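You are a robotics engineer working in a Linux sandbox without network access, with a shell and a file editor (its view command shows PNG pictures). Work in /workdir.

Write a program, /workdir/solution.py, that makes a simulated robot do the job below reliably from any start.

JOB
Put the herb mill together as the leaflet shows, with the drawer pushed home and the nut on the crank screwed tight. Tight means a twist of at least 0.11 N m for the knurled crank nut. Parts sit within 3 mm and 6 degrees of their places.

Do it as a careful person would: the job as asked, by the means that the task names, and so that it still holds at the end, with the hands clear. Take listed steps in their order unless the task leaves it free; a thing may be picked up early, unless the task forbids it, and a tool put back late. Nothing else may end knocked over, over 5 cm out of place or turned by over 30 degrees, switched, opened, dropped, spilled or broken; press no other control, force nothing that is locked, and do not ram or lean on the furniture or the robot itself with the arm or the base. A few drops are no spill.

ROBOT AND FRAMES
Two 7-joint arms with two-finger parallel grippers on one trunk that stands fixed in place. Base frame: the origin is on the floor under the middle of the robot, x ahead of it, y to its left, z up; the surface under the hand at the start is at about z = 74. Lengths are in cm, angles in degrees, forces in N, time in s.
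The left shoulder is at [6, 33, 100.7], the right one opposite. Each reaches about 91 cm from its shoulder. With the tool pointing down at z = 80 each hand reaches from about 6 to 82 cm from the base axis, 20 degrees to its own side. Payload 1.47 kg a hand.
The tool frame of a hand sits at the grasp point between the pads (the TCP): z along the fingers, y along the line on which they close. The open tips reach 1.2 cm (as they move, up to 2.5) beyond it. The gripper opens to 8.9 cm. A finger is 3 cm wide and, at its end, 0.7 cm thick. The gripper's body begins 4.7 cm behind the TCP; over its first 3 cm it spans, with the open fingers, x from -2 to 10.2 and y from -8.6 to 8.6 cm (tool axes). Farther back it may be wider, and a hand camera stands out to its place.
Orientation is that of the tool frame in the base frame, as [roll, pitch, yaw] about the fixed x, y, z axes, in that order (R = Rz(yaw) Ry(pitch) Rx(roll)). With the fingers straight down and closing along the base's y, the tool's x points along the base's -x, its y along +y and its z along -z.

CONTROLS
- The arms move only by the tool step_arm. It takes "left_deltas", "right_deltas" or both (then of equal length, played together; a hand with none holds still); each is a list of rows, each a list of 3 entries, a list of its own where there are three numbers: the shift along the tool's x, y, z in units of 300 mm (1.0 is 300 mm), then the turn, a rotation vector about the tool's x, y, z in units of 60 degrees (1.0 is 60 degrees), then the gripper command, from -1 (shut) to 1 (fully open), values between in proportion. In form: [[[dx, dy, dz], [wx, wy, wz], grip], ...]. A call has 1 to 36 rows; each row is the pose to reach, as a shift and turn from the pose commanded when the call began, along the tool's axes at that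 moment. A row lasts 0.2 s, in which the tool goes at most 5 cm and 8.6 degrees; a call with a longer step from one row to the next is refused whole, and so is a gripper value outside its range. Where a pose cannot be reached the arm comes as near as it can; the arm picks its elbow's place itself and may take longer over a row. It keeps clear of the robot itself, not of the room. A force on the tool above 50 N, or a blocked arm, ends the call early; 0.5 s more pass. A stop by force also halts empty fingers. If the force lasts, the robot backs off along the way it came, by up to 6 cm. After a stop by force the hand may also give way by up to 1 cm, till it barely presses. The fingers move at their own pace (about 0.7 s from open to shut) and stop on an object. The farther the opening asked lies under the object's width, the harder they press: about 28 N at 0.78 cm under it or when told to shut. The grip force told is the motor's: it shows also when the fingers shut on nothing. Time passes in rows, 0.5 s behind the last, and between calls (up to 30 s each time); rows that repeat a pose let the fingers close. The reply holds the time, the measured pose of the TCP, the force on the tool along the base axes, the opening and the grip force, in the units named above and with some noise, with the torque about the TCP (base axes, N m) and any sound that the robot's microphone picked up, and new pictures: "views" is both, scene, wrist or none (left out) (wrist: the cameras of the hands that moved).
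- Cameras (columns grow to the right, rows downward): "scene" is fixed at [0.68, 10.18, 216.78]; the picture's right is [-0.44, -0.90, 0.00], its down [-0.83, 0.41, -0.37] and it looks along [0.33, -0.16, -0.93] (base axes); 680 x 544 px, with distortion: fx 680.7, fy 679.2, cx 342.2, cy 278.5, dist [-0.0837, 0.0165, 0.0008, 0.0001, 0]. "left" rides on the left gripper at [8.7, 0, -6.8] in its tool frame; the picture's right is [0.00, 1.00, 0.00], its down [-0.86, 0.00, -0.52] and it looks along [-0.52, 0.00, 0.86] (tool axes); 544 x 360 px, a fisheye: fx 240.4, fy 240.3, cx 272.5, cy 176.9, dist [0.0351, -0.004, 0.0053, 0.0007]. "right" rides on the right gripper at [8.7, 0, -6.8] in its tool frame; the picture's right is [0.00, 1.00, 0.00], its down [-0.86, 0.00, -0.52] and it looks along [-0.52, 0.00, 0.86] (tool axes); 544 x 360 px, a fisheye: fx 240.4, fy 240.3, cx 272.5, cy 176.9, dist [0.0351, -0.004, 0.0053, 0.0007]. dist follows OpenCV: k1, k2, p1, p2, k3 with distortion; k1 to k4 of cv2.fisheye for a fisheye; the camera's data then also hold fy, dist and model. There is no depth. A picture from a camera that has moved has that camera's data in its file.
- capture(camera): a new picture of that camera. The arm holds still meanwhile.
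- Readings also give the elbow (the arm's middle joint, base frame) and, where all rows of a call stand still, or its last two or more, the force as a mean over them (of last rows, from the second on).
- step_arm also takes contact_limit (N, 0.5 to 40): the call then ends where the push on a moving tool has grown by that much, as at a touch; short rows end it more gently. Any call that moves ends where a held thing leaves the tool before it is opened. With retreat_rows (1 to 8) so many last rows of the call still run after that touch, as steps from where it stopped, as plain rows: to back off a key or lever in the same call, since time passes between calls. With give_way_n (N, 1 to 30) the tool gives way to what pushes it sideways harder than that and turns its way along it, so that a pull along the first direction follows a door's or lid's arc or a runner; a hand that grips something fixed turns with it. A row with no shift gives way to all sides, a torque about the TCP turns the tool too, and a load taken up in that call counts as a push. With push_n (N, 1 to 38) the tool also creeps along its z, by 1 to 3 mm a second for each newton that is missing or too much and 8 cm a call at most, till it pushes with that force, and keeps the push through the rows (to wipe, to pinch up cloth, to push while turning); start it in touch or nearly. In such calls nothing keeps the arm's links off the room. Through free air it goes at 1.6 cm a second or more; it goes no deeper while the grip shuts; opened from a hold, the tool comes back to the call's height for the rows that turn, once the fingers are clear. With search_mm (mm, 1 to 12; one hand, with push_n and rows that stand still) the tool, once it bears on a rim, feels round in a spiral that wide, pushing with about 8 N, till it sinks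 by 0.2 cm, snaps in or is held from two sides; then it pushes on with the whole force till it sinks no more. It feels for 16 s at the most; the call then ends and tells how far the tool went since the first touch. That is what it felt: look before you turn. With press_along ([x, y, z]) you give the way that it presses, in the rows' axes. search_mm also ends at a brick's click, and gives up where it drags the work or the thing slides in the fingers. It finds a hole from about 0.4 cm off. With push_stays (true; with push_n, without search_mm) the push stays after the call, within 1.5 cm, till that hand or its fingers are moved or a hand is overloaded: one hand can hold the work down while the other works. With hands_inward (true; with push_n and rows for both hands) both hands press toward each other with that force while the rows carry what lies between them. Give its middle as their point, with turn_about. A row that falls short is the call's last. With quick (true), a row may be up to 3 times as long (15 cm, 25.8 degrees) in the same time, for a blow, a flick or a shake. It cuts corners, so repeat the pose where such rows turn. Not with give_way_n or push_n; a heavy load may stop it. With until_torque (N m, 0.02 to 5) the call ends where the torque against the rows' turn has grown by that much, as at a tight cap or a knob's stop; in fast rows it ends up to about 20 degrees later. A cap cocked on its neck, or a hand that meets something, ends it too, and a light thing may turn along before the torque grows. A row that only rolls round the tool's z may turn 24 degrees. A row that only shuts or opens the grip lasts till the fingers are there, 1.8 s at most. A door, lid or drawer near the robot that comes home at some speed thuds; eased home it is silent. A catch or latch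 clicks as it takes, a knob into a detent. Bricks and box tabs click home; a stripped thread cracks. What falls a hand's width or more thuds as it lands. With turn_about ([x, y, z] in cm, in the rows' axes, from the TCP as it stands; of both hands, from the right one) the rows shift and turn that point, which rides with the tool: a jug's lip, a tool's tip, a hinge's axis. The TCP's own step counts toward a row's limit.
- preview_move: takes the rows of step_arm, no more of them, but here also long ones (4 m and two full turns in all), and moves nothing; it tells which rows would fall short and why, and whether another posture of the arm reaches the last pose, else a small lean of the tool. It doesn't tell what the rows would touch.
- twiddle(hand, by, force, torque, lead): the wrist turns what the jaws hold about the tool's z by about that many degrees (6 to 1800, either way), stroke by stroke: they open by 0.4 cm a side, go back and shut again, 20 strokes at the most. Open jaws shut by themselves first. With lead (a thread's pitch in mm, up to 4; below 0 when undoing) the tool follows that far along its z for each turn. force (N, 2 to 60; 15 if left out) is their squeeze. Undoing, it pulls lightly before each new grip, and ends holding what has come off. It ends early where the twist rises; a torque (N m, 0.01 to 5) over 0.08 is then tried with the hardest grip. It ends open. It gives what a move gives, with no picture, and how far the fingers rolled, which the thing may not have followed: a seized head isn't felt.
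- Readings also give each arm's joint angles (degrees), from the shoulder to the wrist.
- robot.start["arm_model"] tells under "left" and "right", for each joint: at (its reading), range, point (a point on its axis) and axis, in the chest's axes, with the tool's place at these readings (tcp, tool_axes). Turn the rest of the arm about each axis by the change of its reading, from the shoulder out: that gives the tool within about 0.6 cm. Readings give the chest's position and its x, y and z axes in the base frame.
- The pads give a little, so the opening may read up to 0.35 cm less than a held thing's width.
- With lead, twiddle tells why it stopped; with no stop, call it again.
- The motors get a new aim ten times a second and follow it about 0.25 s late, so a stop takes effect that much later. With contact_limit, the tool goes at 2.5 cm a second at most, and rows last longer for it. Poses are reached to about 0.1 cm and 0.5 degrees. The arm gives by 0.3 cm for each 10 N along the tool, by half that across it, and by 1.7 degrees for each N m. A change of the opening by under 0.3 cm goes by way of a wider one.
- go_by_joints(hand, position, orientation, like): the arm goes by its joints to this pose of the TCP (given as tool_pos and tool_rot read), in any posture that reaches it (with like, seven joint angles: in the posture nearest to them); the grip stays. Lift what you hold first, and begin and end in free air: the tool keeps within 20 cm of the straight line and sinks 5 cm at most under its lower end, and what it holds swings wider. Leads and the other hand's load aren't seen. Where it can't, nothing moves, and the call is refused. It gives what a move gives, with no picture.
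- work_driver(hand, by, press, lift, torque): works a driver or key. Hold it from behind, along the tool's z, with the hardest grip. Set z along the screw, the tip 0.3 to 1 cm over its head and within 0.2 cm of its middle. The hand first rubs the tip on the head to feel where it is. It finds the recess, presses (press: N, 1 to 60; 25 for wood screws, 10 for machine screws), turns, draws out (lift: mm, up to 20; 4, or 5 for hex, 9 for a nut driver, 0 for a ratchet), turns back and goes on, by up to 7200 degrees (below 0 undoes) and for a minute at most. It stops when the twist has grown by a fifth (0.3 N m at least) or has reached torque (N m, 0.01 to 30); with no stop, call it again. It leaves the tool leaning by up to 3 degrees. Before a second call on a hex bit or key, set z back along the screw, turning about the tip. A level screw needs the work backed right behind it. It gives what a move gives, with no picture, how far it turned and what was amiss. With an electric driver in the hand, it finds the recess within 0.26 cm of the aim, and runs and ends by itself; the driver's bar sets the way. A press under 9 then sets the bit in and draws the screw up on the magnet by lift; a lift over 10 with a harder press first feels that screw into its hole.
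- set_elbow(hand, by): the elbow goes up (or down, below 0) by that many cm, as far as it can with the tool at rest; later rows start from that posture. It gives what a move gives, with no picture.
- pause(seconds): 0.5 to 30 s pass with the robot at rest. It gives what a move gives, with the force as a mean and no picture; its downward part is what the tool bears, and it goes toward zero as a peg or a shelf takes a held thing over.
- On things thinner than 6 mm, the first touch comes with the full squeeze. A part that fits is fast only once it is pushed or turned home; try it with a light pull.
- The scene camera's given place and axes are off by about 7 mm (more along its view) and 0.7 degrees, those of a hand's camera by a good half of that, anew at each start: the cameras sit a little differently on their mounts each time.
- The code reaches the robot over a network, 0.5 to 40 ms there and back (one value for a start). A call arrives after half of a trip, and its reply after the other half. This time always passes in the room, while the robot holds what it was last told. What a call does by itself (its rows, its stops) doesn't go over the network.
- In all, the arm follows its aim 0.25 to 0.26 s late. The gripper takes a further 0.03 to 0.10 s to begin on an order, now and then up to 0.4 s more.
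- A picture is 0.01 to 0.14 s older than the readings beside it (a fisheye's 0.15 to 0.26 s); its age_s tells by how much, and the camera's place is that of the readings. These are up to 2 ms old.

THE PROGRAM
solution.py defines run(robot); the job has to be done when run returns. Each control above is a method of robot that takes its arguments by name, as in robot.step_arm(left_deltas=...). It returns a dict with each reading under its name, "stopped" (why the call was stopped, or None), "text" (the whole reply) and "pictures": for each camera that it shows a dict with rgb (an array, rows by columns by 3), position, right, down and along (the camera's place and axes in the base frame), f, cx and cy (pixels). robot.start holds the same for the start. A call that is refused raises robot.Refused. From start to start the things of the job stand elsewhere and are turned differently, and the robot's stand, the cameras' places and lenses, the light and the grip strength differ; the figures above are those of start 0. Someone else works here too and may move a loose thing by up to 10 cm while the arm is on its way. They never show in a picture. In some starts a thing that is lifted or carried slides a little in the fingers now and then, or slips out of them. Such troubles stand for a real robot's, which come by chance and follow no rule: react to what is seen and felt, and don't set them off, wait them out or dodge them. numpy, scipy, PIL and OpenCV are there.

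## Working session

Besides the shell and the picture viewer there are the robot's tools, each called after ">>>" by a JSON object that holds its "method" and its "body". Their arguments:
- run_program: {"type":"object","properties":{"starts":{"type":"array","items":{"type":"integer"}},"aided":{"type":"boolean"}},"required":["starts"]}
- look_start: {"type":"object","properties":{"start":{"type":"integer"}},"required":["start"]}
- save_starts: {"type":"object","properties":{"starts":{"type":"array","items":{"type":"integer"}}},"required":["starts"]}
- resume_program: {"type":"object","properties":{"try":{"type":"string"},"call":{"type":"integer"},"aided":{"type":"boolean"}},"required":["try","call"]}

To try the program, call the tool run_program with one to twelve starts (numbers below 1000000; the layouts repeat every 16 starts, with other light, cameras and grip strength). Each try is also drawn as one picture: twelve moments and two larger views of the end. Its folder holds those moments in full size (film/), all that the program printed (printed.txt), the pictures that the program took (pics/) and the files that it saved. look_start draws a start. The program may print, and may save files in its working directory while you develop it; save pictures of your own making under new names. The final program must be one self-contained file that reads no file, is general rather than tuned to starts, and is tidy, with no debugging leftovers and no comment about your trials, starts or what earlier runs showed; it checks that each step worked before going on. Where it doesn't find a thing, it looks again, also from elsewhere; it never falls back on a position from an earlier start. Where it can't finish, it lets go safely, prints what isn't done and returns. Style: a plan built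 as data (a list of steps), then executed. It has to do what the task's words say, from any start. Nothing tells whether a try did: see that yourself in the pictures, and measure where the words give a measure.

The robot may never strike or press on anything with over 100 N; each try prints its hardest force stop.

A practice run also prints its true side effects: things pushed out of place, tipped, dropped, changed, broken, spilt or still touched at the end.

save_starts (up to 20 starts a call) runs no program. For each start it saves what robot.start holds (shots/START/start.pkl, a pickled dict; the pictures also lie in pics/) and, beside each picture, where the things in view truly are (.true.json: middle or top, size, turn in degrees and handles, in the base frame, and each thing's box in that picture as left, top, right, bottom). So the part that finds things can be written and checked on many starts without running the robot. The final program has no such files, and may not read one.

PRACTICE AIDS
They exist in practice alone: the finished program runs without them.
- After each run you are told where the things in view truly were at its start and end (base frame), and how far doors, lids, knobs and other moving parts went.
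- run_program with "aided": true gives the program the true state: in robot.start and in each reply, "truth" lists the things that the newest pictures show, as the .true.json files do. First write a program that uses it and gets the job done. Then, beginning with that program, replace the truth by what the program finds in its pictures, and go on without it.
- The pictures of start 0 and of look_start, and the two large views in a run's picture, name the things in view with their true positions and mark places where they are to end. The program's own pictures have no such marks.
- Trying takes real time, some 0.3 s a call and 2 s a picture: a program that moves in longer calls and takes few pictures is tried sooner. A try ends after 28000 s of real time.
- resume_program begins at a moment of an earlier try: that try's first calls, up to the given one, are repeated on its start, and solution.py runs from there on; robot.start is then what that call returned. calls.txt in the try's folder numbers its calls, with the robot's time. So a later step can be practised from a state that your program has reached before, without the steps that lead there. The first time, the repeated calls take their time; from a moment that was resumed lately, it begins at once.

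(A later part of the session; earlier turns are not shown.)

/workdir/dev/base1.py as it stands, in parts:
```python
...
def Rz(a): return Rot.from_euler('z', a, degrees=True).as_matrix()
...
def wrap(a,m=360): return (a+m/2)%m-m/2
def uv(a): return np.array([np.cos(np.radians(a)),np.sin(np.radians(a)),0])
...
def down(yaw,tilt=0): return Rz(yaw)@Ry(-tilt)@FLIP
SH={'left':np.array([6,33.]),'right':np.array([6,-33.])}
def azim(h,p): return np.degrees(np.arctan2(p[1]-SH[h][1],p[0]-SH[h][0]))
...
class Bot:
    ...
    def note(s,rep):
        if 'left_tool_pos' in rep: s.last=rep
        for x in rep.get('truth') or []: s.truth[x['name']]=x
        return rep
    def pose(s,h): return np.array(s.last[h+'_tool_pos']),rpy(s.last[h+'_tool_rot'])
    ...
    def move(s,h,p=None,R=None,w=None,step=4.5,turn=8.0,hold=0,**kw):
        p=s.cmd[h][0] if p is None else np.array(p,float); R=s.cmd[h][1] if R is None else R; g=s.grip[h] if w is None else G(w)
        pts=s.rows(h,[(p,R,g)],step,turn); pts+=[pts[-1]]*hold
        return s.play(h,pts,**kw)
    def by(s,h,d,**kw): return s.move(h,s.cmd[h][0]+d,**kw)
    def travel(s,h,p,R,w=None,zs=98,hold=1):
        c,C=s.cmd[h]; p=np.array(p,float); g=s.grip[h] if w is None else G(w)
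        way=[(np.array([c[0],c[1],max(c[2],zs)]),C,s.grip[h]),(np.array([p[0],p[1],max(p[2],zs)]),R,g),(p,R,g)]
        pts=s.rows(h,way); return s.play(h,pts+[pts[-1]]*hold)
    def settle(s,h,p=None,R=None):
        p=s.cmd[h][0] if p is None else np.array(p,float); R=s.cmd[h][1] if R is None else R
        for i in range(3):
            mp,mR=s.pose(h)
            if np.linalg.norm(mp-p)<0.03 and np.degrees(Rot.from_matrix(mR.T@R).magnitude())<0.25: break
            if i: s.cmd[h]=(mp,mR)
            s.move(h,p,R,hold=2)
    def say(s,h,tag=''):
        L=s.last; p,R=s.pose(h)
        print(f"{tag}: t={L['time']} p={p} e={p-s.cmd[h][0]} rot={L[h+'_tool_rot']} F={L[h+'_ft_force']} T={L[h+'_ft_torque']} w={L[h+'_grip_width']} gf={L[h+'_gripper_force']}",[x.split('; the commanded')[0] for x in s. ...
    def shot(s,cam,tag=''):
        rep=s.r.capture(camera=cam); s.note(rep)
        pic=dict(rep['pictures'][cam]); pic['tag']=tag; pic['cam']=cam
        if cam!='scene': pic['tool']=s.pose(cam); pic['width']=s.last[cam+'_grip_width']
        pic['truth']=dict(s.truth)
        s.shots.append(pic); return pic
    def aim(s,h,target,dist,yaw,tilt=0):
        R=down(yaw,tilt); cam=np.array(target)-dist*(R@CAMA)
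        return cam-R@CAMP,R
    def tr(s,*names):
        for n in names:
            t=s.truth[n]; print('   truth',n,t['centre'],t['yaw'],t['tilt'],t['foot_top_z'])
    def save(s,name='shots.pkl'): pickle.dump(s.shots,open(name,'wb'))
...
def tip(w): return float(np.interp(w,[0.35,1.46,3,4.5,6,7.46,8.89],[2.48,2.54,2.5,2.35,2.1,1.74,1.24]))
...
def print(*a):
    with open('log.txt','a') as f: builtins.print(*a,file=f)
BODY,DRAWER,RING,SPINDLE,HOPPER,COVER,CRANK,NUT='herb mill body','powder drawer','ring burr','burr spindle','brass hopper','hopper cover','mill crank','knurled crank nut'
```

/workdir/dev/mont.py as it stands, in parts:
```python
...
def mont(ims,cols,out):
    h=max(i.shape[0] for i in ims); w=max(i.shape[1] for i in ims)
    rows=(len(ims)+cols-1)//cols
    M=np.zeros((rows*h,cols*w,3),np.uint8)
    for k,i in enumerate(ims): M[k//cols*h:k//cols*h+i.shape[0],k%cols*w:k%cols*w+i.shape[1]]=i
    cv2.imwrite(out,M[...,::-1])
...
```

```bash
cd /workdir && cat > dev/exp6.py <<'E'
def run(robot):
    b=Bot(robot); T=b.truth; t0=time.time(); print('wall',time.strftime('%H:%M:%S'))
    PARK={'left':([28,38,104],down(-40)),'right':([28,-38,104],down(40))}
    for h in SH: b.move(h,*PARK[h])
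    b.shot('scene','parked')
    for h,sg in (('left',1),('right',-1)):
        for y in (38,12):
            p,R=b.aim(h,[54,sg*y,74],38,0,31); b.move(h,p,R,hold=1); b.shot(h,'survey')
        b.move(h,*PARK[h])
    b.save()
    C=np.array(T[BODY]['centre']); C[2]=74; Y=T[BODY]['yaw']; RB=Rz(Y)
    if C[0]>60:
        h='right' if C[1]<5 else 'left'; a=azim(h,C); tl=10; R=down(a,tl)
        p=C+[0,0,9.1+1.47*np.sin(np.radians(tl))]-R[:,2]*2.5
        b.travel(h,p+[0,0,4],R,w=0.3,zs=96); b.shot(h,'over collar'); b.tr(BODY)
        b.move(h,p-[0,0,.5],step=.4,contact_limit=4); b.say(h,'floor'); b.by(h,[0,0,.1])
        for i in range(4):
            b.by(h,[-4,-np.sign(C[1])*1.,0],step=.6); b.say(h,'drag'); b.shot(h,'drag'); b.tr(BODY)
        b.by(h,[.7,0,0]); b.say(h,'back'); b.by(h,[0,0,5]); b.shot(h,'dragged'); b.tr(BODY); b.save(); print('wall',time.strftime('%H:%M:%S')); return
    def foot(n): t=T[n]; return np.array([*t['centre'][:2],t['foot_top_z'][0]]),Rz(t['yaw'])
    def pick(h,n,local,dyaw,w,tilt=0,zs=92,fixed=None):
        for k in range(3):
            o,R=foot(n); yaw=T[n]['yaw']+dyaw if fixed is None else fixed; Q=down(yaw,tilt); p=o+R@np.array(local)-Q[:,2]*tip(w-2.5)
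            b.travel(h,p+[0,0,5],Q,w=w,zs=zs if k==0 else 0); b.shot(h,n+' hover')
            if np.linalg.norm(foot(n)[0]-o)<.3: break
        b.move(h,p,step=1.5,hold=1); b.settle(h)
        b.move(h,w=0); b.say(h,'shut '+n); mp,mR=b.pose(h)
        v=mR.T@(o-mp); v[1]=-(mR.T@R@np.array(local))[1]
        return -R.T@mR@v,R.T@mR
    def check(h,n): b.shot(h,n+' placed'); b.tr(n,BODY); b.save()
    def tries(h,n,g,o,R,up,offs,zs,search=4,turn=()):
        p=o+R@g[0]; Q=R@g[1]
        b.travel(h,p+[0,0,up+1],Q,zs=zs); b.shot(h,n+' over'); b.tr(n)
        for d in offs:
            b.move(h,p+[d[0],d[1],up],Rz(d[2])@Q); b.settle(h); print(' try',n,d,'err',b.pose(h)[0]-b.cmd[h][0])
            b.move(h,p+[d[0],d[1],-0.6],step=0.3,contact_limit=4); b.say(h,'down'); e=b.pose(h)[0]-p; print('   left to go',e)
            if e[2]>.3 and search:
                b.move(h,push_n=8,search_mm=search); b.say(h,'search'); print('   left to go',b.pose(h)[0]-p)
            b.shot(h,n+' down'); b.tr(n,SPINDLE)
    def free(h,n,w,up): b.move(h,w=w); b.by(h,[0,0,up]); check(h,n)
    h='left'
    g=pick(h,DRAWER,[0,-1.2,1.5],-90,8)
    Q=RB@down(-90); at=lambda x,y,z:C+RB@(np.array([x,y-5.2-6.1,2.22+z])+[0,g[0][1],g[0][2]])
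    b.travel(h,at(0,-1,0),Q,zs=91); b.shot(h,'drawer before'); b.tr(DRAWER)
    for d in ((0.25,0.15),(0,0)):
        b.move(h,at(d[0],-.6,d[1]),Q); b.settle(h); print(' try',d,RB.T@(b.pose(h)[0]-at(0,0,0)))
        b.move(h,at(d[0],2,d[1]),step=0.3,contact_limit=4); b.say(h,'in'); e=RB.T@(b.pose(h)[0]-at(0,0,0)); print('   at',e)
        if e[1]<1:
            b.move(h,push_n=6,search_mm=5,press_along=[-1,0,0]); b.say(h,'search'); e=RB.T@(b.pose(h)[0]-at(0,0,0)); print('   at',e)
        b.shot(h,'drawer in'); b.tr(DRAWER,BODY)
        if e[1]>1: break
    if e[1]>1:
        c=b.pose(h)[0]
        for d in ([.5,0,0],[-.5,0,0],[0,0,.5],[0,0,-.5]):
            b.move(h,c+RB@d,step=.05,contact_limit=2); print('   probe',d,RB.T@(b.pose(h)[0]-at(0,0,0)),b.last[h+'_ft_force']); b.move(h,c)
        b.move(h,c+RB@[0,5.2-e[1],0],step=.4,contact_limit=5); b.say(h,'deep'); b.shot(h,'drawer deep'); b.tr(DRAWER)
        b.move(h,w=7); b.by(h,[0,0,5]); b.shot(h,'drawer free'); b.tr(DRAWER)
        p=C+RB@[0,-14.9,3.4+2.5]; b.move(h,p+[0,0,5],w=0.3); b.move(h,p); b.move(h,C+RB@[0,-9,5.9],step=0.3,contact_limit=8); b.say(h,'home'); print(RB.T@(b.pose(h)[0]-C))
        b.by(h,RB@[0,-1,0]); b.by(h,[0,0,10]); check(h,DRAWER)
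    else:
        b.move(h,at(0,-6,0)); b.by(h,[0,0,-2.2]); b.move(h,w=8); b.by(h,[0,0,10])
    g=pick(h,RING,[0,0,0.9],0,7)
    tries(h,RING,g,C+[0,0,9],Rz(Y+180*(abs(wrap(Y-azim(h,C)))>90)),1.2,[(0,0,0),(.25,0,0),(0,0,7),(0,0,0)],93); free(h,RING,6,4)
    g=pick(h,SPINDLE,[0,0,8.5],90,4,zs=96)
    tries(h,SPINDLE,g,C+[0,0,7],Rz(Y),4.6,[(0,0,0),(.25,0,0),(0,0,0)],101); free(h,SPINDLE,3.5,6)
    g=pick(h,HOPPER,[0,0,3.2],0,8.4,zs=101,fixed=-25)
    tries(h,HOPPER,g,C+[0,0,9.9],Rz(T[HOPPER]['yaw']),2,[(0,0,0),(.35,0,0),(0,0,0)],102); free(h,HOPPER,7.5,8)
    b.travel(h,*PARK[h],zs=102); h='right'
    g=pick(h,COVER,[0,0,1.3],0,5,fixed=20)
    tries(h,COVER,g,C+[0,0,15.1],Rz(T[COVER]['yaw']),5.4,[(0,0,0),(.4,0,0),(0,0,0)],100); free(h,COVER,4,8)
    for a,t in ((45,31),(-30,10)):
        p,R=b.aim(h,C+[0,0,19],15,a,t); b.move(h,p,R,w=8.9,hold=1); b.shot(h,'top')
    g=pick(h,CRANK,[-3.7,0,0.15],180,4.7,zs=102)
    o=np.array([*T[SPINDLE]['centre'][:2],74+17.75]); R=Rz(Y+wrap(T[SPINDLE]['yaw']-Y,90)); print('spindle',o,T[SPINDLE]['yaw'],Y)
    tries(h,CRANK,g,o+R@[3.7,0,0],R,2.6,[(0,0,0),(.25,0,0),(0,0,0)],100)
    if b.pose(h)[0][2]>74+17.75+g[0][2]+1.3: return
    free(h,CRANK,3.5,6)
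    a=azim(h,T[NUT]['centre'])
    g=pick(h,NUT,[0,0,0.55],0,5,tilt=15,zs=102,fixed=a)
    b.travel(h,np.array([52,-2,74.2])+Rz(T[NUT]['yaw'])@g[0],b.cmd[h][1],zs=82); b.by(h,[0,0,-.5],step=.2,contact_limit=3); b.move(h,w=5); b.by(h,[0,0,5]); b.shot(h,'staged'); b.tr(NUT)
    g=pick(h,NUT,[0,0,0.5],0,5,zs=0,fixed=45)
    o=np.array([*T[SPINDLE]['centre'][:2],74+18.6])
    tries(h,NUT,g,o,Rz(T[NUT]['yaw']),2,[(0,0,0)],101,search=0)
    b.save()
    for i in range(2):
        rep=b.note(b.r.twiddle(hand=h,by=720,force=15,torque=0.15,lead=1.0)); b.say(h,'twiddle'); b.shot(h,'tw'); b.tr(NUT,CRANK,SPINDLE)
    b.cmd[h]=b.pose(h); b.by(h,[0,0,6],w=8); b.shot(h,'end'); b.tr(NUT,CRANK,SPINDLE,COVER,HOPPER,RING,DRAWER)
    b.save(); print('wall',time.strftime('%H:%M:%S'))
E
cat dev/base1.py dev/exp6.py > solution.py && python3 -c "import solution"
```

```text
(no output)
```

>>> {"method": "run_program", "body": {"starts": [8,1,14], "aided": true}}

```text
start 8: the program ran to its end; ended at 448 s after 250 calls; force stops 1, the hardest at 50 N; side effects: none; picture: runs/008_start8/film.png
truly, at the start (base frame, cm): herb mill body middle [42.6, 10.3, 78.8], turned -112.0 degrees; powder drawer middle [63.7, 49.7, 77.0], turned -88.0 degrees; ring burr middle [59.8, 17.5, 75.1], turned -35.0 degrees; burr spindle middle [68.8, 34.4, 81.4], turned -88.0 degrees; brass hopper middle [66.1, 5.7, 76.8], turned -76.0 degrees; hopper cover middle [56.6, -26.5, 76.0], turned -46.0 degrees; mill crank middle [41.2, -10.4, 75.9], turned -119.0 degrees; knurled crank nut middle [74.0, -6.9, 74.9], turned -76.0 degrees; crank board middle [59.1, -16.8, 74.5], turned -90.0 degrees; burr board middle [64.0, 42.2, 75.5], turned -88.0 degrees
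truly, at the end (base frame, cm): herb mill body middle [42.6, 10.3, 78.8], turned -112.0 degrees; powder drawer middle [34.8, 13.4, 78.2], turned -112.0 degrees; ring burr middle [42.7, 10.4, 84.1], turned -111.0 degrees; burr spindle middle [42.6, 10.2, 87.5], turned -101.0 degrees; brass hopper middle [42.6, 10.3, 87.0], turned -66.0 degrees; hopper cover middle [42.5, 10.2, 90.4], turned -43.0 degrees; mill crank middle [41.9, 6.3, 93.2], turned -101.0 degrees; knurled crank nut middle [45.9, 17.7, 75.4], turned -34.0 degrees; crank board middle [59.1, -16.8, 74.5], turned -90.0 degrees

start 1: the program ran to its end; ended at 41 s after 28 calls; force stops 0; side effects: none; picture: runs/008_start1/film.png
truly, at the start (base frame, cm): herb mill body middle [69.5, -0.9, 78.8], turned -131.0 degrees; powder drawer middle [64.7, 31.3, 77.0], turned -89.0 degrees; ring burr middle [76.4, 27.1, 75.8], turned -9.0 degrees; burr spindle middle [69.6, 15.9, 81.4], turned -89.0 degrees; brass hopper middle [53.6, -15.2, 76.8], turned -85.0 degrees; hopper cover middle [77.6, -32.1, 75.2], turned 82.0 degrees; mill crank middle [77.0, -20.9, 75.9], turned 91.0 degrees; knurled crank nut middle [72.1, -45.4, 75.7], turned 132.0 degrees; burr board middle [64.9, 23.8, 75.5], turned -89.0 degrees
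truly, at the end (base frame, cm): herb mill body middle [69.0, -0.9, 78.8], turned -130.0 degrees; powder drawer middle [64.7, 31.3, 77.0], turned -89.0 degrees; ring burr middle [76.4, 27.1, 75.8], turned -9.0 degrees; burr spindle middle [69.6, 15.9, 81.4], turned -89.0 degrees; brass hopper middle [53.6, -15.2, 76.8], turned -85.0 degrees; hopper cover middle [77.6, -32.1, 75.2], turned 82.0 degrees; mill crank middle [77.0, -20.9, 75.9], turned 91.0 degrees; knurled crank nut middle [72.1, -45.4, 75.7], turned 132.0 degrees; burr board middle [64.9, 23.8, 75.5], turned -89.0 degrees; crank board middle [62.4, -36.0, 74.5], turned -83.0 degrees

start 14: the program ran to its end; ended at 39 s after 28 calls; force stops 0; side effects: none; picture: runs/008_start14/film.png
truly, at the start (base frame, cm): herb mill body middle [70.7, 15.4, 78.8], turned 68.0 degrees; powder drawer middle [51.4, 19.3, 76.2], turned 10.0 degrees; ring burr middle [80.2, 29.4, 75.1], turned -150.0 degrees; burr spindle middle [68.6, 33.2, 81.4], turned -90.0 degrees; brass hopper middle [59.9, -12.2, 77.6], turned -50.0 degrees; hopper cover middle [76.7, -23.2, 75.5], turned 166.0 degrees; mill crank middle [55.0, 6.1, 75.9], turned -24.0 degrees; knurled crank nut middle [56.6, -24.8, 75.7], turned -148.0 degrees; crank board middle [64.1, -20.8, 74.5], turned -95.0 degrees
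truly, at the end (base frame, cm): herb mill body middle [70.4, 15.4, 78.8], turned 67.0 degrees; powder drawer middle [51.4, 19.3, 76.2], turned 10.0 degrees; ring burr middle [80.2, 29.4, 75.1], turned -150.0 degrees; burr spindle middle [68.6, 33.2, 81.4], turned -90.0 degrees; brass hopper middle [59.9, -12.2, 77.6], turned -50.0 degrees; hopper cover middle [76.7, -23.2, 75.5], turned 166.0 degrees; mill crank middle [55.0, 6.1, 75.9], turned -24.0 degrees; knurled crank nut middle [56.6, -24.8, 75.7], turned -148.0 degrees; burr board middle [64.1, 41.2, 75.5], turned -90.0 degrees; crank board middle [64.1, -20.8, 74.5], turned -95.0 degrees
```

```bash
cd /workdir; for s in 1 14; do cat runs/008_start$s/log.txt | cut -c1-200; done; cat runs/008_start8/log.txt | sed 's/the force on the tool changed by as much as was asked/F/; s/ T=\[[^]]*\]//; s/ e=\[0. 0. 0.\]//' | cut -c1-330
```

```text
wall 19:53:55
   truth herb mill body [69.5, -0.9, 78.8] -131.0 0 [74.0, 83.7]
floor: t=30.8 p=[69.12 -1.08 85.71] e=[0. 0. 0.] rot=[179.8, -9.9, 27.1] F=[0.0, -0.4, 0.6] T=[-0.01, -0.01, -0.01] w=0.39 gf=0.0 ['stopped in row 12 (right hand): the force on the tool changed by as 
drag: t=33.4 p=[65.23 -0.09 86.05] e=[ 0.11 -0.01  0.24] rot=[179.9, -10.3, 26.8] F=[0.5, 0.2, 4.2] T=[-0.06, -0.08, 0.03] w=0.39 gf=0.2 []
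   truth herb mill body [69.0, -0.9, 78.8] -130.0 0 [74.0, 83.7]
drag: t=35.4 p=[61.16  0.95 85.64] e=[ 0.04  0.03 -0.17] rot=[180.0, -10.0, 26.9] F=[0.7, 0.5, 0.0] T=[0.01, 0.01, 0.01] w=0.39 gf=0.2 []
   truth herb mill body [69.0, -0.9, 78.8] -130.0 0 [74.0, 83.7]
drag: t=37.4 p=[57.11  1.94 85.76] e=[-0.01  0.02 -0.05] rot=[180.0, -10.0, 26.9] F=[0.0, -0.1, -0.6] T=[0.0, 0.04, -0.03] w=0.39 gf=0.0 []
   truth herb mill body [69.0, -0.9, 78.8] -130.0 0 [74.0, 83.7]
drag: t=39.4 p=[53.04  3.1  85.78] e=[-0.08  0.18 -0.03] rot=[180.0, -10.0, 26.9] F=[0.3, -0.1, 1.0] T=[0.03, -0.04, 0.02] w=0.39 gf=0.0 []
   truth herb mill body [69.0, -0.9, 78.8] -130.0 0 [74.0, 83.7]
back: t=40.2 p=[53.82  2.97 85.71] e=[-0.    0.05 -0.1 ] rot=[-179.9, -10.0, 26.9] F=[-0.6, -0.7, -0.5] T=[-0.01, 0.03, -0.02] w=0.39 gf=0.0 []
   truth herb mill body [69.0, -0.9, 78.8] -130.0 0 [74.0, 83.7]
wall 19:54:54
wall 19:53:55
   truth herb mill body [70.7, 15.4, 78.8] 68.0 0 [74.0, 83.7]
floor: t=28.0 p=[70.25 15.49 85.65] e=[0. 0. 0.] rot=[180.0, -10.0, -15.2] F=[1.4, -0.1, 0.7] T=[-0.02, 0.0, -0.03] w=0.01 gf=6.5 ['stopped in row 12 (left hand): the force on the tool changed by as m
drag: t=31.1 p=[66.37 14.53 86.03] e=[0.12 0.04 0.28] rot=[-179.9, -10.1, -15.2] F=[1.0, 0.5, 3.3] T=[0.02, -0.1, -0.02] w=0.4 gf=0.3 []
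   truth herb mill body [70.4, 15.4, 78.8] 67.0 0 [74.0, 83.7]
drag: t=33.1 p=[62.28 13.42 85.76] e=[ 0.03 -0.07  0.01] rot=[-179.9, -10.0, -15.3] F=[0.5, -0.7, 0.0] T=[-0.02, -0.02, 0.0] w=0.4 gf=0.1 []
   truth herb mill body [70.4, 15.4, 78.8] 67.0 0 [74.0, 83.7]
drag: t=35.0 p=[58.24 12.46 85.74] e=[-0.01 -0.03 -0.01] rot=[-179.9, -9.9, -15.3] F=[1.3, 0.0, 0.1] T=[0.03, -0.01, -0.05] w=0.4 gf=0.0 []
   truth herb mill body [70.4, 15.4, 78.8] 67.0 0 [74.0, 83.7]
drag: t=37.0 p=[54.21 11.48 85.73] e=[-0.04 -0.01 -0.02] rot=[-179.9, -10.0, -15.3] F=[-1.0, -0.8, -0.2] T=[-0.01, -0.03, 0.07] w=0.4 gf=0.1 []
   truth herb mill body [70.4, 15.4, 78.8] 67.0 0 [74.0, 83.7]
back: t=37.7 p=[54.98 11.42 85.75] e=[ 0.03 -0.07  0.  ] rot=[180.0, -9.9, -15.2] F=[-0.8, 0.5, -0.1] T=[0.04, -0.03, 0.0] w=0.4 gf=0.1 []
   truth herb mill body [70.4, 15.4, 78.8] 67.0 0 [74.0, 83.7]
wall 19:54:52
wall 19:53:55
shut powder drawer: t=35.2 p=[62.49 49.72 78.59] e=[-0.01  0.06  0.11] rot=[180.0, 0.0, -177.7] F=[0.5, 0.5, 0.5] w=5.6 gf=28.2 []
   truth powder drawer [31.4, 14.7, 78.6] -112.0 0 [76.4, 80.8]
 try (0.25, 0.15) [ 0.18 -0.69  0.12]
in: t=54.3 p=[32.76 14.21 80.09] rot=[-180.0, 0.2, 158.2] F=[0.8, 0.3, -1.3] w=5.6 gf=27.5 ['stopped in row 9 (left hand): F']
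   at [0.06 1.92 0.08]
   truth powder drawer [33.9, 13.8, 78.5] -112.0 0 [76.3, 80.7]
   truth herb mill body [42.6, 10.3, 78.8] -112.0 0 [74.0, 83.7]
   probe [0.5, 0, 0] [0.04 1.88 0.07] [0.2, 0.6, -1.2]
   probe [-0.5, 0, 0] [-0.15  1.81  0.06] [1.0, -1.1, -0.7]
   probe [0, 0, 0.5] [0.05 2.02 0.11] [0.2, -0.3, -1.7]
   probe [0, 0, -0.5] [0.03 1.92 0.02] [0.4, 3.3, 0.5]
deep: t=64.6 p=[33.72 13.79 79.98] rot=[179.9, 0.1, 158.4] F=[1.6, 3.3, -0.6] w=5.6 gf=28.1 ['stopped in row 4 (left hand): F']
   truth powder drawer [34.8, 13.3, 78.4] -112.0 0 [76.2, 80.6]
   truth powder drawer [34.7, 13.4, 78.2] -112.0 3 [75.7, 80.8]
home: t=71.3 p=[29.4  15.55 81.38] rot=[-179.9, 0.9, 158.0] F=[0.6, -0.5, 3.6] w=0.02 gf=3.9 ['stopped in row 3 (left hand): F']
[  0.08 -14.21   7.38]
   truth powder drawer [34.9, 13.4, 78.2] -112.0 3 [75.7, 80.8]
   truth herb mill body [42.6, 10.3, 78.8] -112.0 0 [74.0, 83.7]
shut ring burr: t=85.8 p=[59.73 17.5  77.23] e=[-0.07  0.   -0.02] rot=[179.9, -0.2, -35.0] F=[-1.0, 0.2, -0.5] w=4.5 gf=27.9 []
   truth ring burr [42.5, 10.2, 86.3] -112.0 0 [85.2, 87.4]
 try ring burr (0, 0, 0) err [ 0.03 -0.03  0.03]
down: t=95.8 p=[42.58 10.4  86.24] rot=[180.0, -0.4, -112.2] F=[0.7, 0.4, 0.3] w=4.5 gf=27.8 ['stopped in row 6 (left hand): F']
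   left to go [-0.05  0.05  0.01]
   truth ring burr [42.5, 10.3, 84.1] -112.0 0 [83.0, 85.2]
   truth burr spindle [68.8, 34.4, 81.4] -88.0 0 [75.0, 87.9]
 try ring burr (0.25, 0, 0) err [-0.06 -0.02 -0.07]
down: t=101.2 p=[42.88 10.29 86.94] rot=[179.9, -0.4, -112.2] F=[-0.5, 0.1, 0.3] w=4.5 gf=28.3 ['stopped in row 4 (left hand): F']
   left to go [ 0.25 -0.06  0.71]
search: t=106.0 p=[42.56 10.32 86.23] rot=[179.9, 0.2, -112.0] F=[-1.1, -0.6, -0.1] w=4.5 gf=27.8 ['the left tool went since the first touch: [-0.35, 0.07, -0.7]', 'stopped in row 1 (left hand): it sank and bears again, or is held from two sides']
   left to go [-0.07 -0.03  0.  ]
   truth ring burr [42.5, 10.3, 84.1] -112.0 0 [83.0, 85.2]
   truth burr spindle [68.8, 34.4, 81.4] -88.0 0 [75.0, 87.9]
 try ring burr (0, 0, 7) err [ 0.   -0.02 -0.03]
down: t=111.6 p=[42.74 10.26 86.86] rot=[180.0, -0.3, -105.1] F=[0.9, 0.5, -0.7] w=4.5 gf=28.1 ['stopped in row 4 (left hand): F']
   left to go [ 0.11 -0.09  0.63]
search: t=118.2 p=[42.66 10.29 86.78] rot=[-179.0, -0.4, -106.3] F=[1.5, -1.2, -1.9] w=4.5 gf=27.4 ['the left tool went since the first touch: [-0.1, 0.08, -0.07]', 'stopped in row 1 (left hand): it sank and bears again, or is held from two sides']
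   left to go [ 0.03 -0.06  0.55]
   truth ring burr [42.7, 10.2, 84.6] -107.0 5 [83.2, 86.0]
   truth burr spindle [68.8, 34.4, 81.4] -88.0 0 [75.0, 87.9]
 try ring burr (0, 0, 0) err [-0.02 -0.04 -0.06]
down: t=124.1 p=[42.7  10.35 86.57] rot=[179.6, -0.3, -111.9] F=[0.3, -0.8, -1.2] w=4.5 gf=27.9 ['stopped in row 5 (left hand): F']
   left to go [ 0.07 -0.    0.34]
search: t=141.2 p=[42.52 10.36 86.19] rot=[-179.3, -0.6, -112.5] F=[0.8, -1.5, 6.2] w=4.5 gf=28.2 ['the left tool went since the first touch: [-0.14, 0.11, -0.06]']
   left to go [-0.11  0.01 -0.04]
   truth ring burr [42.5, 10.3, 84.1] -113.0 0 [83.0, 85.2]
   truth burr spindle [68.8, 34.4, 81.4] -88.0 0 [75.0, 87.9]
   truth ring burr [42.5, 10.3, 84.1] -113.0 0 [83.0, 85.2]
   truth herb mill body [42.6, 10.3, 78.8] -112.0 0 [74.0, 83.7]
shut burr spindle: t=154.7 p=[68.81 34.34 86.04] e=[ 0.01 -0.06  0.  ] rot=[180.0, 0.3, 2.4] F=[1.0, -1.8, 0.0] w=1.23 gf=28.1 []
   truth burr spindle [42.6, 10.4, 92.9] -112.0 0 [86.4, 99.3]
 try burr spindle (0, 0, 0) err [ 0.01  0.03 -0.01]
down: t=165.0 p=[42.83 10.33 94.23] rot=[179.9, 0.3, -21.4] F=[-0.6, -0.3, 0.3] w=1.23 gf=28.1 ['stopped in row 11 (left hand): F']
   left to go [0.22 0.03 2.19]
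search: t=182.1 p=[42.2  10.42 93.79] rot=[179.1, 0.3, -20.9] F=[-1.1, 0.5, 6.5] w=1.23 gf=28.0 ['the left tool went since the first touch: [-0.64, 0.11, -0.42]']
   left to go [-0.41  0.12  1.75]
   truth burr spindle [42.3, 10.3, 89.4] -107.0 5 [82.8, 96.0]
   truth burr spindle [42.3, 10.3, 89.4] -107.0 5 [82.8, 96.0]
 try burr spindle (0.25, 0, 0) err [ 0.02 -0.01  0.06]
down: t=189.3 p=[42.91 10.19 93.99] rot=[179.8, -0.1, -22.0] F=[0.9, 1.0, 0.2] w=1.23 gf=28.0 ['stopped in row 11 (left hand): F']
   left to go [ 0.3  -0.11  1.95]
search: t=206.4 p=[42.58 10.19 93.85] rot=[179.8, -0.1, -22.2] F=[-1.5, -0.4, 6.0] w=1.16 gf=28.0 ['the left tool went since the first touch: [-0.35, 0.0, -0.15]']
   left to go [-0.03 -0.11  1.81]
   truth burr spindle [42.7, 10.1, 89.6] -99.0 6 [83.0, 96.2]
   truth burr spindle [42.7, 10.1, 89.6] -99.0 6 [83.0, 96.2]
 try burr spindle (0, 0, 0) err [-0.02 -0.04 -0.05]
down: t=213.7 p=[42.77 10.23 93.89] rot=[179.8, -0.1, -21.7] F=[-0.1, -0.2, -0.5] w=1.16 gf=27.9 ['stopped in row 12 (left hand): F']
   left to go [ 0.16 -0.07  1.85]
search: t=230.7 p=[42.18 10.42 92.09] rot=[179.9, 0.6, -21.6] F=[1.6, 0.1, -0.6] w=1.16 gf=27.9 ['the left tool went since the first touch: [-0.58, 0.17, -1.79]', 'stopped in row 1 (left hand): it sank and bears again, or is held from two sides']
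   left to go [-0.43  0.12  0.05]
   truth burr spindle [42.2, 10.4, 87.9] -98.0 4 [81.3, 94.5]
   truth burr spindle [42.2, 10.4, 87.9] -98.0 4 [81.3, 94.5]
   truth burr spindle [42.6, 10.3, 87.5] -101.0 0 [81.0, 93.9]
   truth herb mill body [42.6, 10.3, 78.8] -112.0 0 [74.0, 83.7]
shut brass hopper: t=242.5 p=[66.1   5.66 79.32] e=[ 0.   -0.04  0.  ] rot=[-180.0, 0.3, -24.9] F=[0.1, 0.5, -0.1] w=5.99 gf=27.5 []
   truth brass hopper [42.5, 10.5, 89.7] -74.0 0 [86.8, 92.5]
 try brass hopper (0, 0, 0) err [ 0.03 -0.    0.05]
down: t=252.8 p=[42.72 10.28 89.51] rot=[-179.7, 0.3, -24.0] F=[-0.4, 0.3, 0.6] w=5.99 gf=27.8 ['stopped in row 9 (left hand): F']
   left to go [ 0.1  -0.01  0.29]
   truth brass hopper [42.7, 10.3, 87.0] -74.0 1 [84.2, 89.9]
   truth burr spindle [42.6, 10.3, 87.5] -101.0 0 [81.0, 93.9]
 try brass hopper (0.35, 0, 0) err [-0.09 -0.02 -0.02]
down: t=259.1 p=[42.83 10.36 89.58] rot=[-179.7, 0.1, -23.5] F=[0.3, -0.3, 0.5] w=5.99 gf=28.0 ['stopped in row 8 (left hand): F']
   left to go [0.21 0.07 0.36]
search: t=276.1 p=[42.23 10.71 89.51] rot=[179.1, -0.3, -26.6] F=[-2.6, -10.7, 6.9] w=5.9 gf=26.7 ['the left tool went since the first touch: [-0.63, 0.37, -0.07]']
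   left to go [-0.39  0.42  0.29]
   truth brass hopper [42.3, 10.6, 87.2] -73.0 5 [84.0, 90.4]
   truth burr spindle [42.6, 10.3, 87.5] -101.0 0 [81.0, 93.9]
 try brass hopper (0, 0, 0) err [ 0.02  0.05 -0.02]
down: t=281.8 p=[42.57 10.24 90.44] rot=[179.8, 0.5, -23.7] F=[-0.6, -0.1, -1.4] w=5.9 gf=26.2 ['stopped in row 5 (left hand): F']
   left to go [-0.05 -0.05  1.22]
search: t=299.7 p=[42.59 10.5  89.31] rot=[179.0, 0.0, -24.3] F=[-2.5, -0.3, 8.3] w=5.9 gf=26.7 ['the left tool went since the first touch: [-0.08, 0.29, -0.07]']
   left to go [-0.03  0.21  0.09]
   truth brass hopper [42.6, 10.5, 87.0] -69.0 1 [84.2, 89.9]
   truth burr spindle [42.6, 10.3, 87.5] -101.0 0 [81.0, 93.9]
   truth brass hopper [42.6, 10.4, 87.0] -69.0 0 [84.2, 89.8]
   truth herb mill body [42.6, 10.3, 78.8] -112.0 0 [74.0, 83.7]
shut hopper cover: t=314.4 p=[ 56.59 -26.53  78.59] e=[-0.01 -0.03 -0.02] rot=[179.7, 0.0, 19.8] F=[1.0, -0.1, 0.2] w=2.56 gf=27.3 []
   truth hopper cover [42.5, 10.3, 96.4] -46.0 0 [95.1, 97.6]
 try hopper cover (0, 0, 0) err [ 0.03 -0.02 -0.06]
down: t=326.9 p=[42.71 10.25 93.02] rot=[179.7, 0.1, 19.8] F=[0.5, 0.8, 1.1] w=2.56 gf=28.0 ['stopped in row 20 (right hand): F']
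   left to go [ 0.13 -0.06  0.13]
   truth hopper cover [42.8, 10.3, 90.4] -46.0 0 [89.2, 91.7]
   truth burr spindle [42.7, 10.3, 87.5] -101.0 1 [81.0, 93.9]
 try hopper cover (0.4, 0, 0) err [-0.03  0.05  0.03]
down: t=335.5 p=[42.96 10.58 93.59] rot=[179.8, -0.1, 19.8] F=[0.0, -0.7, -0.6] w=2.56 gf=28.1 ['stopped in row 18 (right hand): F']
   left to go [0.38 0.27 0.7 ]
search: t=340.1 p=[42.81 10.38 92.96] rot=[179.4, 0.2, 19.7] F=[-0.5, -0.8, -0.1] w=2.53 gf=27.6 ['the right tool went since the first touch: [-0.15, -0.22, -0.62]', 'stopped in row 1 (right hand): it sank and bears again, or is held from two sides']
   left to go [0.23 0.07 0.07]
   truth hopper cover [42.8, 10.4, 90.4] -43.0 0 [89.2, 91.7]
   truth burr spindle [42.7, 10.3, 87.5] -101.0 1 [81.0, 94.0]
 try hopper cover (0, 0, 0) err [ 0.06 -0.05  0.01]
down: t=349.1 p=[42.76 10.19 92.97] rot=[179.9, -0.1, 19.6] F=[0.0, 0.5, 0.0] w=2.53 gf=28.2 ['stopped in row 20 (right hand): F']
   left to go [ 0.18 -0.12  0.08]
   truth hopper cover [42.8, 10.2, 90.4] -43.0 0 [89.2, 91.7]
   truth burr spindle [42.7, 10.3, 87.5] -101.0 1 [81.0, 93.9]
   truth hopper cover [42.7, 10.3, 90.4] -43.0 0 [89.2, 91.7]
   truth herb mill body [42.6, 10.3, 78.8] -112.0 0 [74.0, 83.7]
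shut mill crank: t=366.8 p=[42.96 -7.17 76.61] e=[-0.03 -0.01 -0.06] rot=[-179.9, -0.3, 61.2] F=[0.4, -0.7, 0.0] w=2.17 gf=27.4 []
spindle [42.6  10.3  91.75] -101.0 -112.0
   truth mill crank [42.0, 6.8, 97.3] -101.0 0 [95.4, 99.2]
 try mill crank (0, 0, 0) err [-0.01 -0.04  0.  ]
down: t=376.9 p=[42.64 10.32 94.37] rot=[-180.0, -0.3, 79.1] F=[0.0, -1.0, 0.0] w=2.17 gf=28.0 ['stopped in row 11 (right hand): F']
   left to go [0.04 0.04 0.01]
   truth mill crank [42.0, 6.7, 93.7] -101.0 0 [91.7, 95.6]
   truth burr spindle [42.7, 10.3, 87.5] -101.0 0 [81.0, 93.9]
 try mill crank (0.25, 0, 0) err [-0.01  0.01 -0.06]
down: t=384.1 p=[42.72 10.35 94.37] rot=[180.0, -0.5, 79.1] F=[0.0, 0.5, 0.5] w=2.17 gf=27.6 ['stopped in row 11 (right hand): F']
   left to go [0.12 0.07 0.01]
   truth mill crank [42.0, 6.7, 93.7] -101.0 0 [91.7, 95.6]
   truth burr spindle [42.7, 10.3, 87.5] -101.0 1 [81.0, 93.9]
 try mill crank (0, 0, 0) err [0.04 0.   0.03]
down: t=391.3 p=[42.66 10.09 94.37] rot=[179.6, -0.9, 79.5] F=[0.3, -0.1, 0.6] w=2.17 gf=27.2 ['stopped in row 11 (right hand): F']
   left to go [ 0.06 -0.19  0.01]
   truth mill crank [42.0, 6.5, 93.6] -101.0 1 [91.7, 95.6]
   truth burr spindle [42.7, 10.2, 87.5] -101.0 1 [81.0, 94.0]
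   truth mill crank [41.9, 6.3, 93.2] -101.0 9 [90.5, 95.8]
   truth herb mill body [42.6, 10.3, 78.8] -112.0 0 [74.0, 83.7]
shut knurled crank nut: t=403.2 p=[73.41 -7.07 76.99] e=[0.02 0.06 0.01] rot=[-179.8, -15.4, 20.8] F=[0.3, -0.6, -0.1] w=2.78 gf=27.6 []
   truth knurled crank nut [52.1, -2.0, 75.2] -76.0 24 [73.8, 76.6]
shut knurled crank nut: t=417.1 p=[52.28 -1.79 77.61] e=[0.18 0.21 0.8 ] rot=[-179.8, -0.1, 45.1] F=[0.6, -4.3, 22.5] w=2.88 gf=27.9 []
   truth knurled crank nut [42.4, 10.5, 96.7] -73.0 21 [95.2, 98.2]
 try knurled crank nut (0, 0, 0) err [-0.02 -0.   -0.02]
down: t=424.8 p=[42.85 10.41 97.45] rot=[-179.8, -0.4, 46.2] F=[0.2, -0.3, 0.4] w=2.84 gf=28.2 ['stopped in row 6 (right hand): F']
   left to go [0.05 0.02 1.04]
   truth knurled crank nut [42.8, 10.3, 95.0] -74.0 21 [93.5, 96.5]
   truth burr spindle [42.7, 10.3, 87.5] -101.0 1 [81.0, 93.9]
twiddle: t=444.4 p=[42.84 10.39 97.3 ] e=[-0.01 -0.02 -0.15] rot=[-179.6, 0.2, 75.9] F=[0.2, -0.5, 0.0] w=0.0 gf=22.1 ['heard: thud', 'fingers rolled: 150.0', 'strokes: 2', 'stopped: the grip shut on nothing']
   truth knurled crank nut [45.9, 17.7, 75.4] -34.0 90 [73.5, 77.3]
   truth mill crank [41.9, 6.3, 93.2] -101.0 9 [90.6, 95.8]
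   truth burr spindle [42.6, 10.2, 87.5] -101.0 1 [81.0, 93.9]
twiddle: t=446.5 p=[42.84 10.39 97.3 ] e=[-0.01 -0.02 -0.15] rot=[-179.6, 0.2, 75.9] F=[0.1, 0.2, 0.9] w=0.0 gf=22.5 ['fingers rolled: 0.0', 'strokes: 0', 'stopped: the jaws are shut, and hold nothing']
   truth knurled crank nut [45.9, 17.7, 75.4] -34.0 90 [73.5, 77.3]
   truth mill crank [41.9, 6.3, 93.2] -101.0 9 [90.6, 95.8]
   truth burr spindle [42.6, 10.2, 87.5] -101.0 1 [81.0, 93.9]
   truth knurled crank nut [45.9, 17.7, 75.4] -34.0 90 [73.5, 77.3]
   truth mill crank [41.9, 6.3, 93.2] -101.0 9 [90.6, 95.8]
   truth burr spindle [42.6, 10.2, 87.5] -101.0 1 [81.0, 93.9]
   truth hopper cover [42.5, 10.2, 90.4] -43.0 0 [89.2, 91.7]
   truth brass hopper [42.6, 10.3, 87.0] -66.0 0 [84.2, 89.8]
   truth ring burr [42.7, 10.4, 84.1] -111.0 0 [83.0, 85.2]
   truth powder drawer [34.8, 13.4, 78.2] -112.0 3 [75.7, 80.8]
wall 20:09:52
```

```bash
cd /workdir/dev && cat mont.py && python3 -c "
import pickle,cv2,numpy as np
from mont import mont
S=pickle.load(open('../runs/008_start8/shots.pkl','rb'))
for i,s in enumerate(S): print(i,s['tag'],end='; ')
ims=[]
for i,s in enumerate(S):
    if s['tag'] in('ring burr placed','burr spindle over','burr spindle down','burr spindle placed','mill crank placed','drawer in'):
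        ims.append(cv2.resize(s['rgb'][110:340,157:387],(400,400),interpolation=cv2.INTER_CUBIC))
mont(ims,4,'/tmp/a.png')
"; grep -n "" ../runs/008_start8/calls.txt | sed -n '215,232p' | cut -c1-150
```

```text
import sys,pickle,cv2,numpy as np
def mont(ims,cols,out):
    h=max(i.shape[0] for i in ims); w=max(i.shape[1] for i in ims)
    rows=(len(ims)+cols-1)//cols
    M=np.zeros((rows*h,cols*w,3),np.uint8)
    for k,i in enumerate(ims): M[k//cols*h:k//cols*h+i.shape[0],k%cols*w:k%cols*w+i.shape[1]]=i
    cv2.imwrite(out,M[...,::-1])
def crop(im,c,r,s):
    return cv2.resize(cv2.getRectSubPix(im,(2*r+1,2*r+1),(float(c[0]),float(c[1]))),None,fx=s,fy=s,interpolation=cv2.INTER_CUBIC)
0 parked; 1 survey; 2 survey; 3 survey; 4 survey; 5 powder drawer hover; 6 drawer before; 7 drawer in; 8 drawer deep; 9 drawer free; 10 powder drawer placed; 11 ring burr hover; 12 ring burr over; 13 ring burr down; 14 ring burr down; 15 ring burr down; 16 ring burr down; 17 ring burr placed; 18 burr spindle hover; 19 burr spindle over; 20 burr spindle down; 21 burr spindle down; 22 burr spindle down; 23 burr spindle placed; 24 brass hopper hover; 25 brass hopper over; 26 brass hopper down; 27 brass hopper down; 28 brass hopper down; 29 brass hopper placed; 30 hopper cover hover; 31 hopper cover over; 32 hopper cover down; 33 hopper cover down; 34 hopper cover down; 35 hopper cover placed; 36 top; 37 top; 38 mill crank hover; 39 mill crank over; 40 mill crank down; 41 mill crank down; 42 mill crank down; 43 mill crank placed; 44 knurled crank nut hover; 45 staged; 46 knurled crank nut hover; 47 knurled crank nut over; 48 knurled crank nut down; 49 tw; 50 tw; 51 end; 215:215 391.3 s capture
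216:216 392.3 s step_arm
217:217 393.2 s step_arm
218:218 393.3 s capture
219:219 397.2 s step_arm
220:220 397.3 s capture
221:221 398.8 s step_arm
222:222 399.9 s step_arm
223:223 401.1 s step_arm
224:224 402.2 s step_arm
225:225 403.2 s step_arm
226:226 405.9 s step_arm
227:227 406.9 s step_arm
228:228 407.8 s step_arm
229:229 408.7 s step_arm
230:230 408.8 s capture
231:231 410.9 s step_arm
232:232 411.0 s capture
```

View /tmp/a.png

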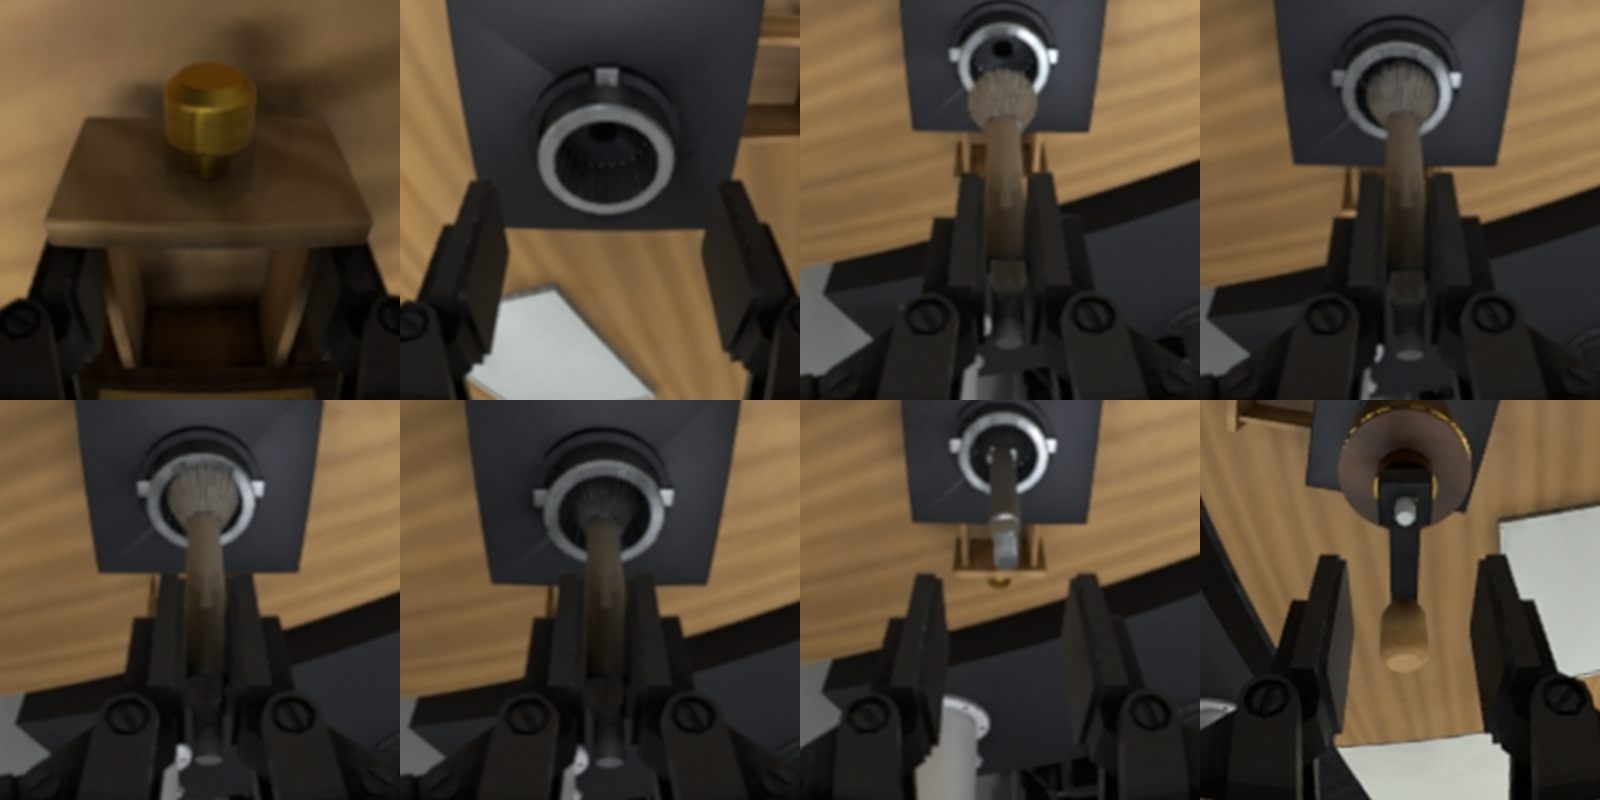

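```bash
cd /workdir && cat > dev/exp7.py <<'E'
def run(robot):
    b=Bot(robot) if robot.start.get('time',0)<100 and 'left_tool_pos' in robot.start else None
    print('wall',time.strftime('%H:%M:%S'))
    if b: survey(b)
    else: nut(robot)
    print('wall',time.strftime('%H:%M:%S'))
def survey(b):
    T=b.truth
    PARK={'left':([28,38,104],down(-40)),'right':([28,-38,104],down(40))}
    for h in SH: b.move(h,*PARK[h])
    b.shot('scene','parked')
    for h,sg in (('left',1),('right',-1)):
        for y in (38,12):
            p,R=b.aim(h,[54,sg*y,74],38,0,31); b.move(h,p,R,hold=1); b.shot(h,'survey')
        b.move(h,*PARK[h])
    b.save()
    C=np.array(T[BODY]['centre']); C[2]=74; Y=T[BODY]['yaw']; RB=Rz(Y)
    if C[0]>65:
        h='right' if C[1]<5 else 'left'; a0=azim(h,C)*.5; a=a0+wrap(Y-a0,45); corner=abs(wrap(a-Y,90))>20; tl=24; R=down(a,tl); w=6
        d=(7.7-w/2 if corner else 5.45); print('push',h,a,corner)
        p=C+uv(a)*(d+.7)+[0,0,9]-R@[-1.47,0,0.0]
        b.travel(h,p+[0,0,6],R,w=w,zs=96); b.say(h,'over'); b.shot(h,'over edge'); b.tr(BODY)
        b.move(h,p,step=.5,contact_limit=4); b.say(h,'down')
        for i in range(2):
            b.by(h,-uv(a0)*3.5,step=.6); b.say(h,'drag'); b.shot(h,'drag'); b.tr(BODY)
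        b.by(h,uv(a0)*1.5); b.say(h,'back'); b.by(h,[0,0,6]); b.shot(h,'dragged'); b.tr(BODY); b.save()
    elif C[0]>57.5:
        h='left' if C[1]>-1.5 else 'right'; P=np.array([50,0,100.]); R=down(azim(h,P)+30)
        if C[1]<-3: R=down(azim(h,P),15)
        rng=np.random.default_rng(int(C[1]*10)+500)
        def rec(tag):
            mp,mR=b.pose(h); print(tag,b.cmd[h][0]-P,'err',mp-b.cmd[h][0],np.degrees(Rot.from_matrix(mR@b.cmd[h][1].T).as_rotvec()),b.last[h+'_joint angles'])
        for k in range(3):
            b.move(h,P+[*rng.uniform(-8,8,2),3],R); b.move(h,P+[0,0,3]); b.move(h,P); rec('arrive')
            b.note(b.r.pause(seconds=1)); rec('pause')
            for i in range(5): b.by(h,[0,0,-.4],step=.3,**({'contact_limit':4} if k==1 else {})); rec('down')
            for i in range(8): b.by(h,[[.05,0,0],[0,.05,0],[.05,.05,-.1]][k]); rec('side')
            for i in range(8): b.by(h,[[-.05,0,0],[0,-.05,0],[-.05,-.05,-.1]][k]); rec('back')
def nut(robot):
    rep=robot.pause(seconds=.5); robot.start=rep
    b=Bot(robot); T=b.truth; h='right'; b.shot('scene'); b.shot(h)
    C=np.array([42.6,10.3,74]); Y=-112; RB=Rz(Y)
    def foot(n): t=T[n]; return np.array([*t['centre'][:2],t['foot_top_z'][0]]),Rz(t['yaw'])
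    def pick(h,n,local,dyaw,w,tilt=0,zs=92,fixed=None):
        for k in range(3):
            o,R=foot(n); yaw=T[n]['yaw']+dyaw if fixed is None else fixed; Q=down(yaw,tilt); p=o+R@np.array(local)-Q[:,2]*tip(w-2.5)
            b.travel(h,p+[0,0,5],Q,w=w,zs=zs if k==0 else 0); b.shot(h,n+' hover')
            if np.linalg.norm(foot(n)[0]-o)<.3: break
        b.move(h,p,step=1.5,hold=1); b.settle(h)
        b.move(h,w=0); b.say(h,'shut '+n); mp,mR=b.pose(h)
        v=mR.T@(o-mp); v[1]=-(mR.T@R@np.array(local))[1]
        return -R.T@mR@v,R.T@mR
    b.move(h,push_n=15,hold=10); b.say(h,'push crank'); b.move(h,w=3.5); b.by(h,[0,0,6]); b.shot(h,'crank'); b.tr(CRANK,SPINDLE)
    g=pick(h,NUT,[0,0,0.55],0,5,tilt=15,zs=102,fixed=azim(h,T[NUT]['centre']))
    b.travel(h,np.array([40,-14,74.2])+Rz(T[NUT]['yaw'])@g[0],b.cmd[h][1],zs=82); b.by(h,[0,0,-.5],step=.2,contact_limit=3); b.move(h,w=5); b.by(h,[0,0,5]); b.shot(h,'staged'); b.tr(NUT)
    h='left'; R=RB@down(90)
    p=C+RB@[0,-16.7,3.4+2.5]; b.travel(h,p,RB@down(-90),w=.3,zs=92); b.say(h,'behind knob')
    for i in range(3):
        b.move(h,C+RB@[0,-8.5,5.9],step=0.4,contact_limit=7); b.say(h,'home'); print(RB.T@(b.pose(h)[0]-C)); b.shot(h,'home'); b.tr(DRAWER,BODY)
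    b.by(h,RB@[0,-1.5,0]); b.travel(h,[32,36,104],down(-60),zs=100)
    h='right'
    g=pick(h,NUT,[0,0,0.5],0,5,zs=0,fixed=100)
    o=np.array([*T[SPINDLE]['centre'][:2],74+18.6]); p=o+Rz(T[NUT]['yaw'])@g[0]
    b.travel(h,p+[0,0,2],b.cmd[h][1],zs=101); b.settle(h); b.shot(h,'nut over'); b.tr(NUT,SPINDLE)
    b.move(h,p,step=.2,contact_limit=3); b.say(h,'down'); print('left',b.pose(h)[0]-p); b.shot(h,'nut down'); b.tr(NUT,CRANK,SPINDLE); b.save()
    for i in range(3):
        b.move(h,R=Rz(-60)@b.cmd[h][1],push_n=3); b.say(h,'roll'); b.shot(h,'roll'); b.tr(NUT,CRANK,SPINDLE)
    for i in range(3):
        rep=b.note(b.r.twiddle(hand=h,by=360 if i<2 else 1080,force=15,torque=0.15,lead=1.25)); b.say(h,'twiddle'); b.shot(h,'tw'); b.tr(NUT,CRANK,SPINDLE)
    b.cmd[h]=b.pose(h); b.by(h,[0,0,6],w=8); b.shot(h,'end'); b.tr(NUT,CRANK,SPINDLE,COVER,HOPPER,RING,DRAWER)
    b.save()
E
cat dev/base1.py dev/exp7.py > solution.py && python3 -c "import solution"
```

```text
(no output)
```

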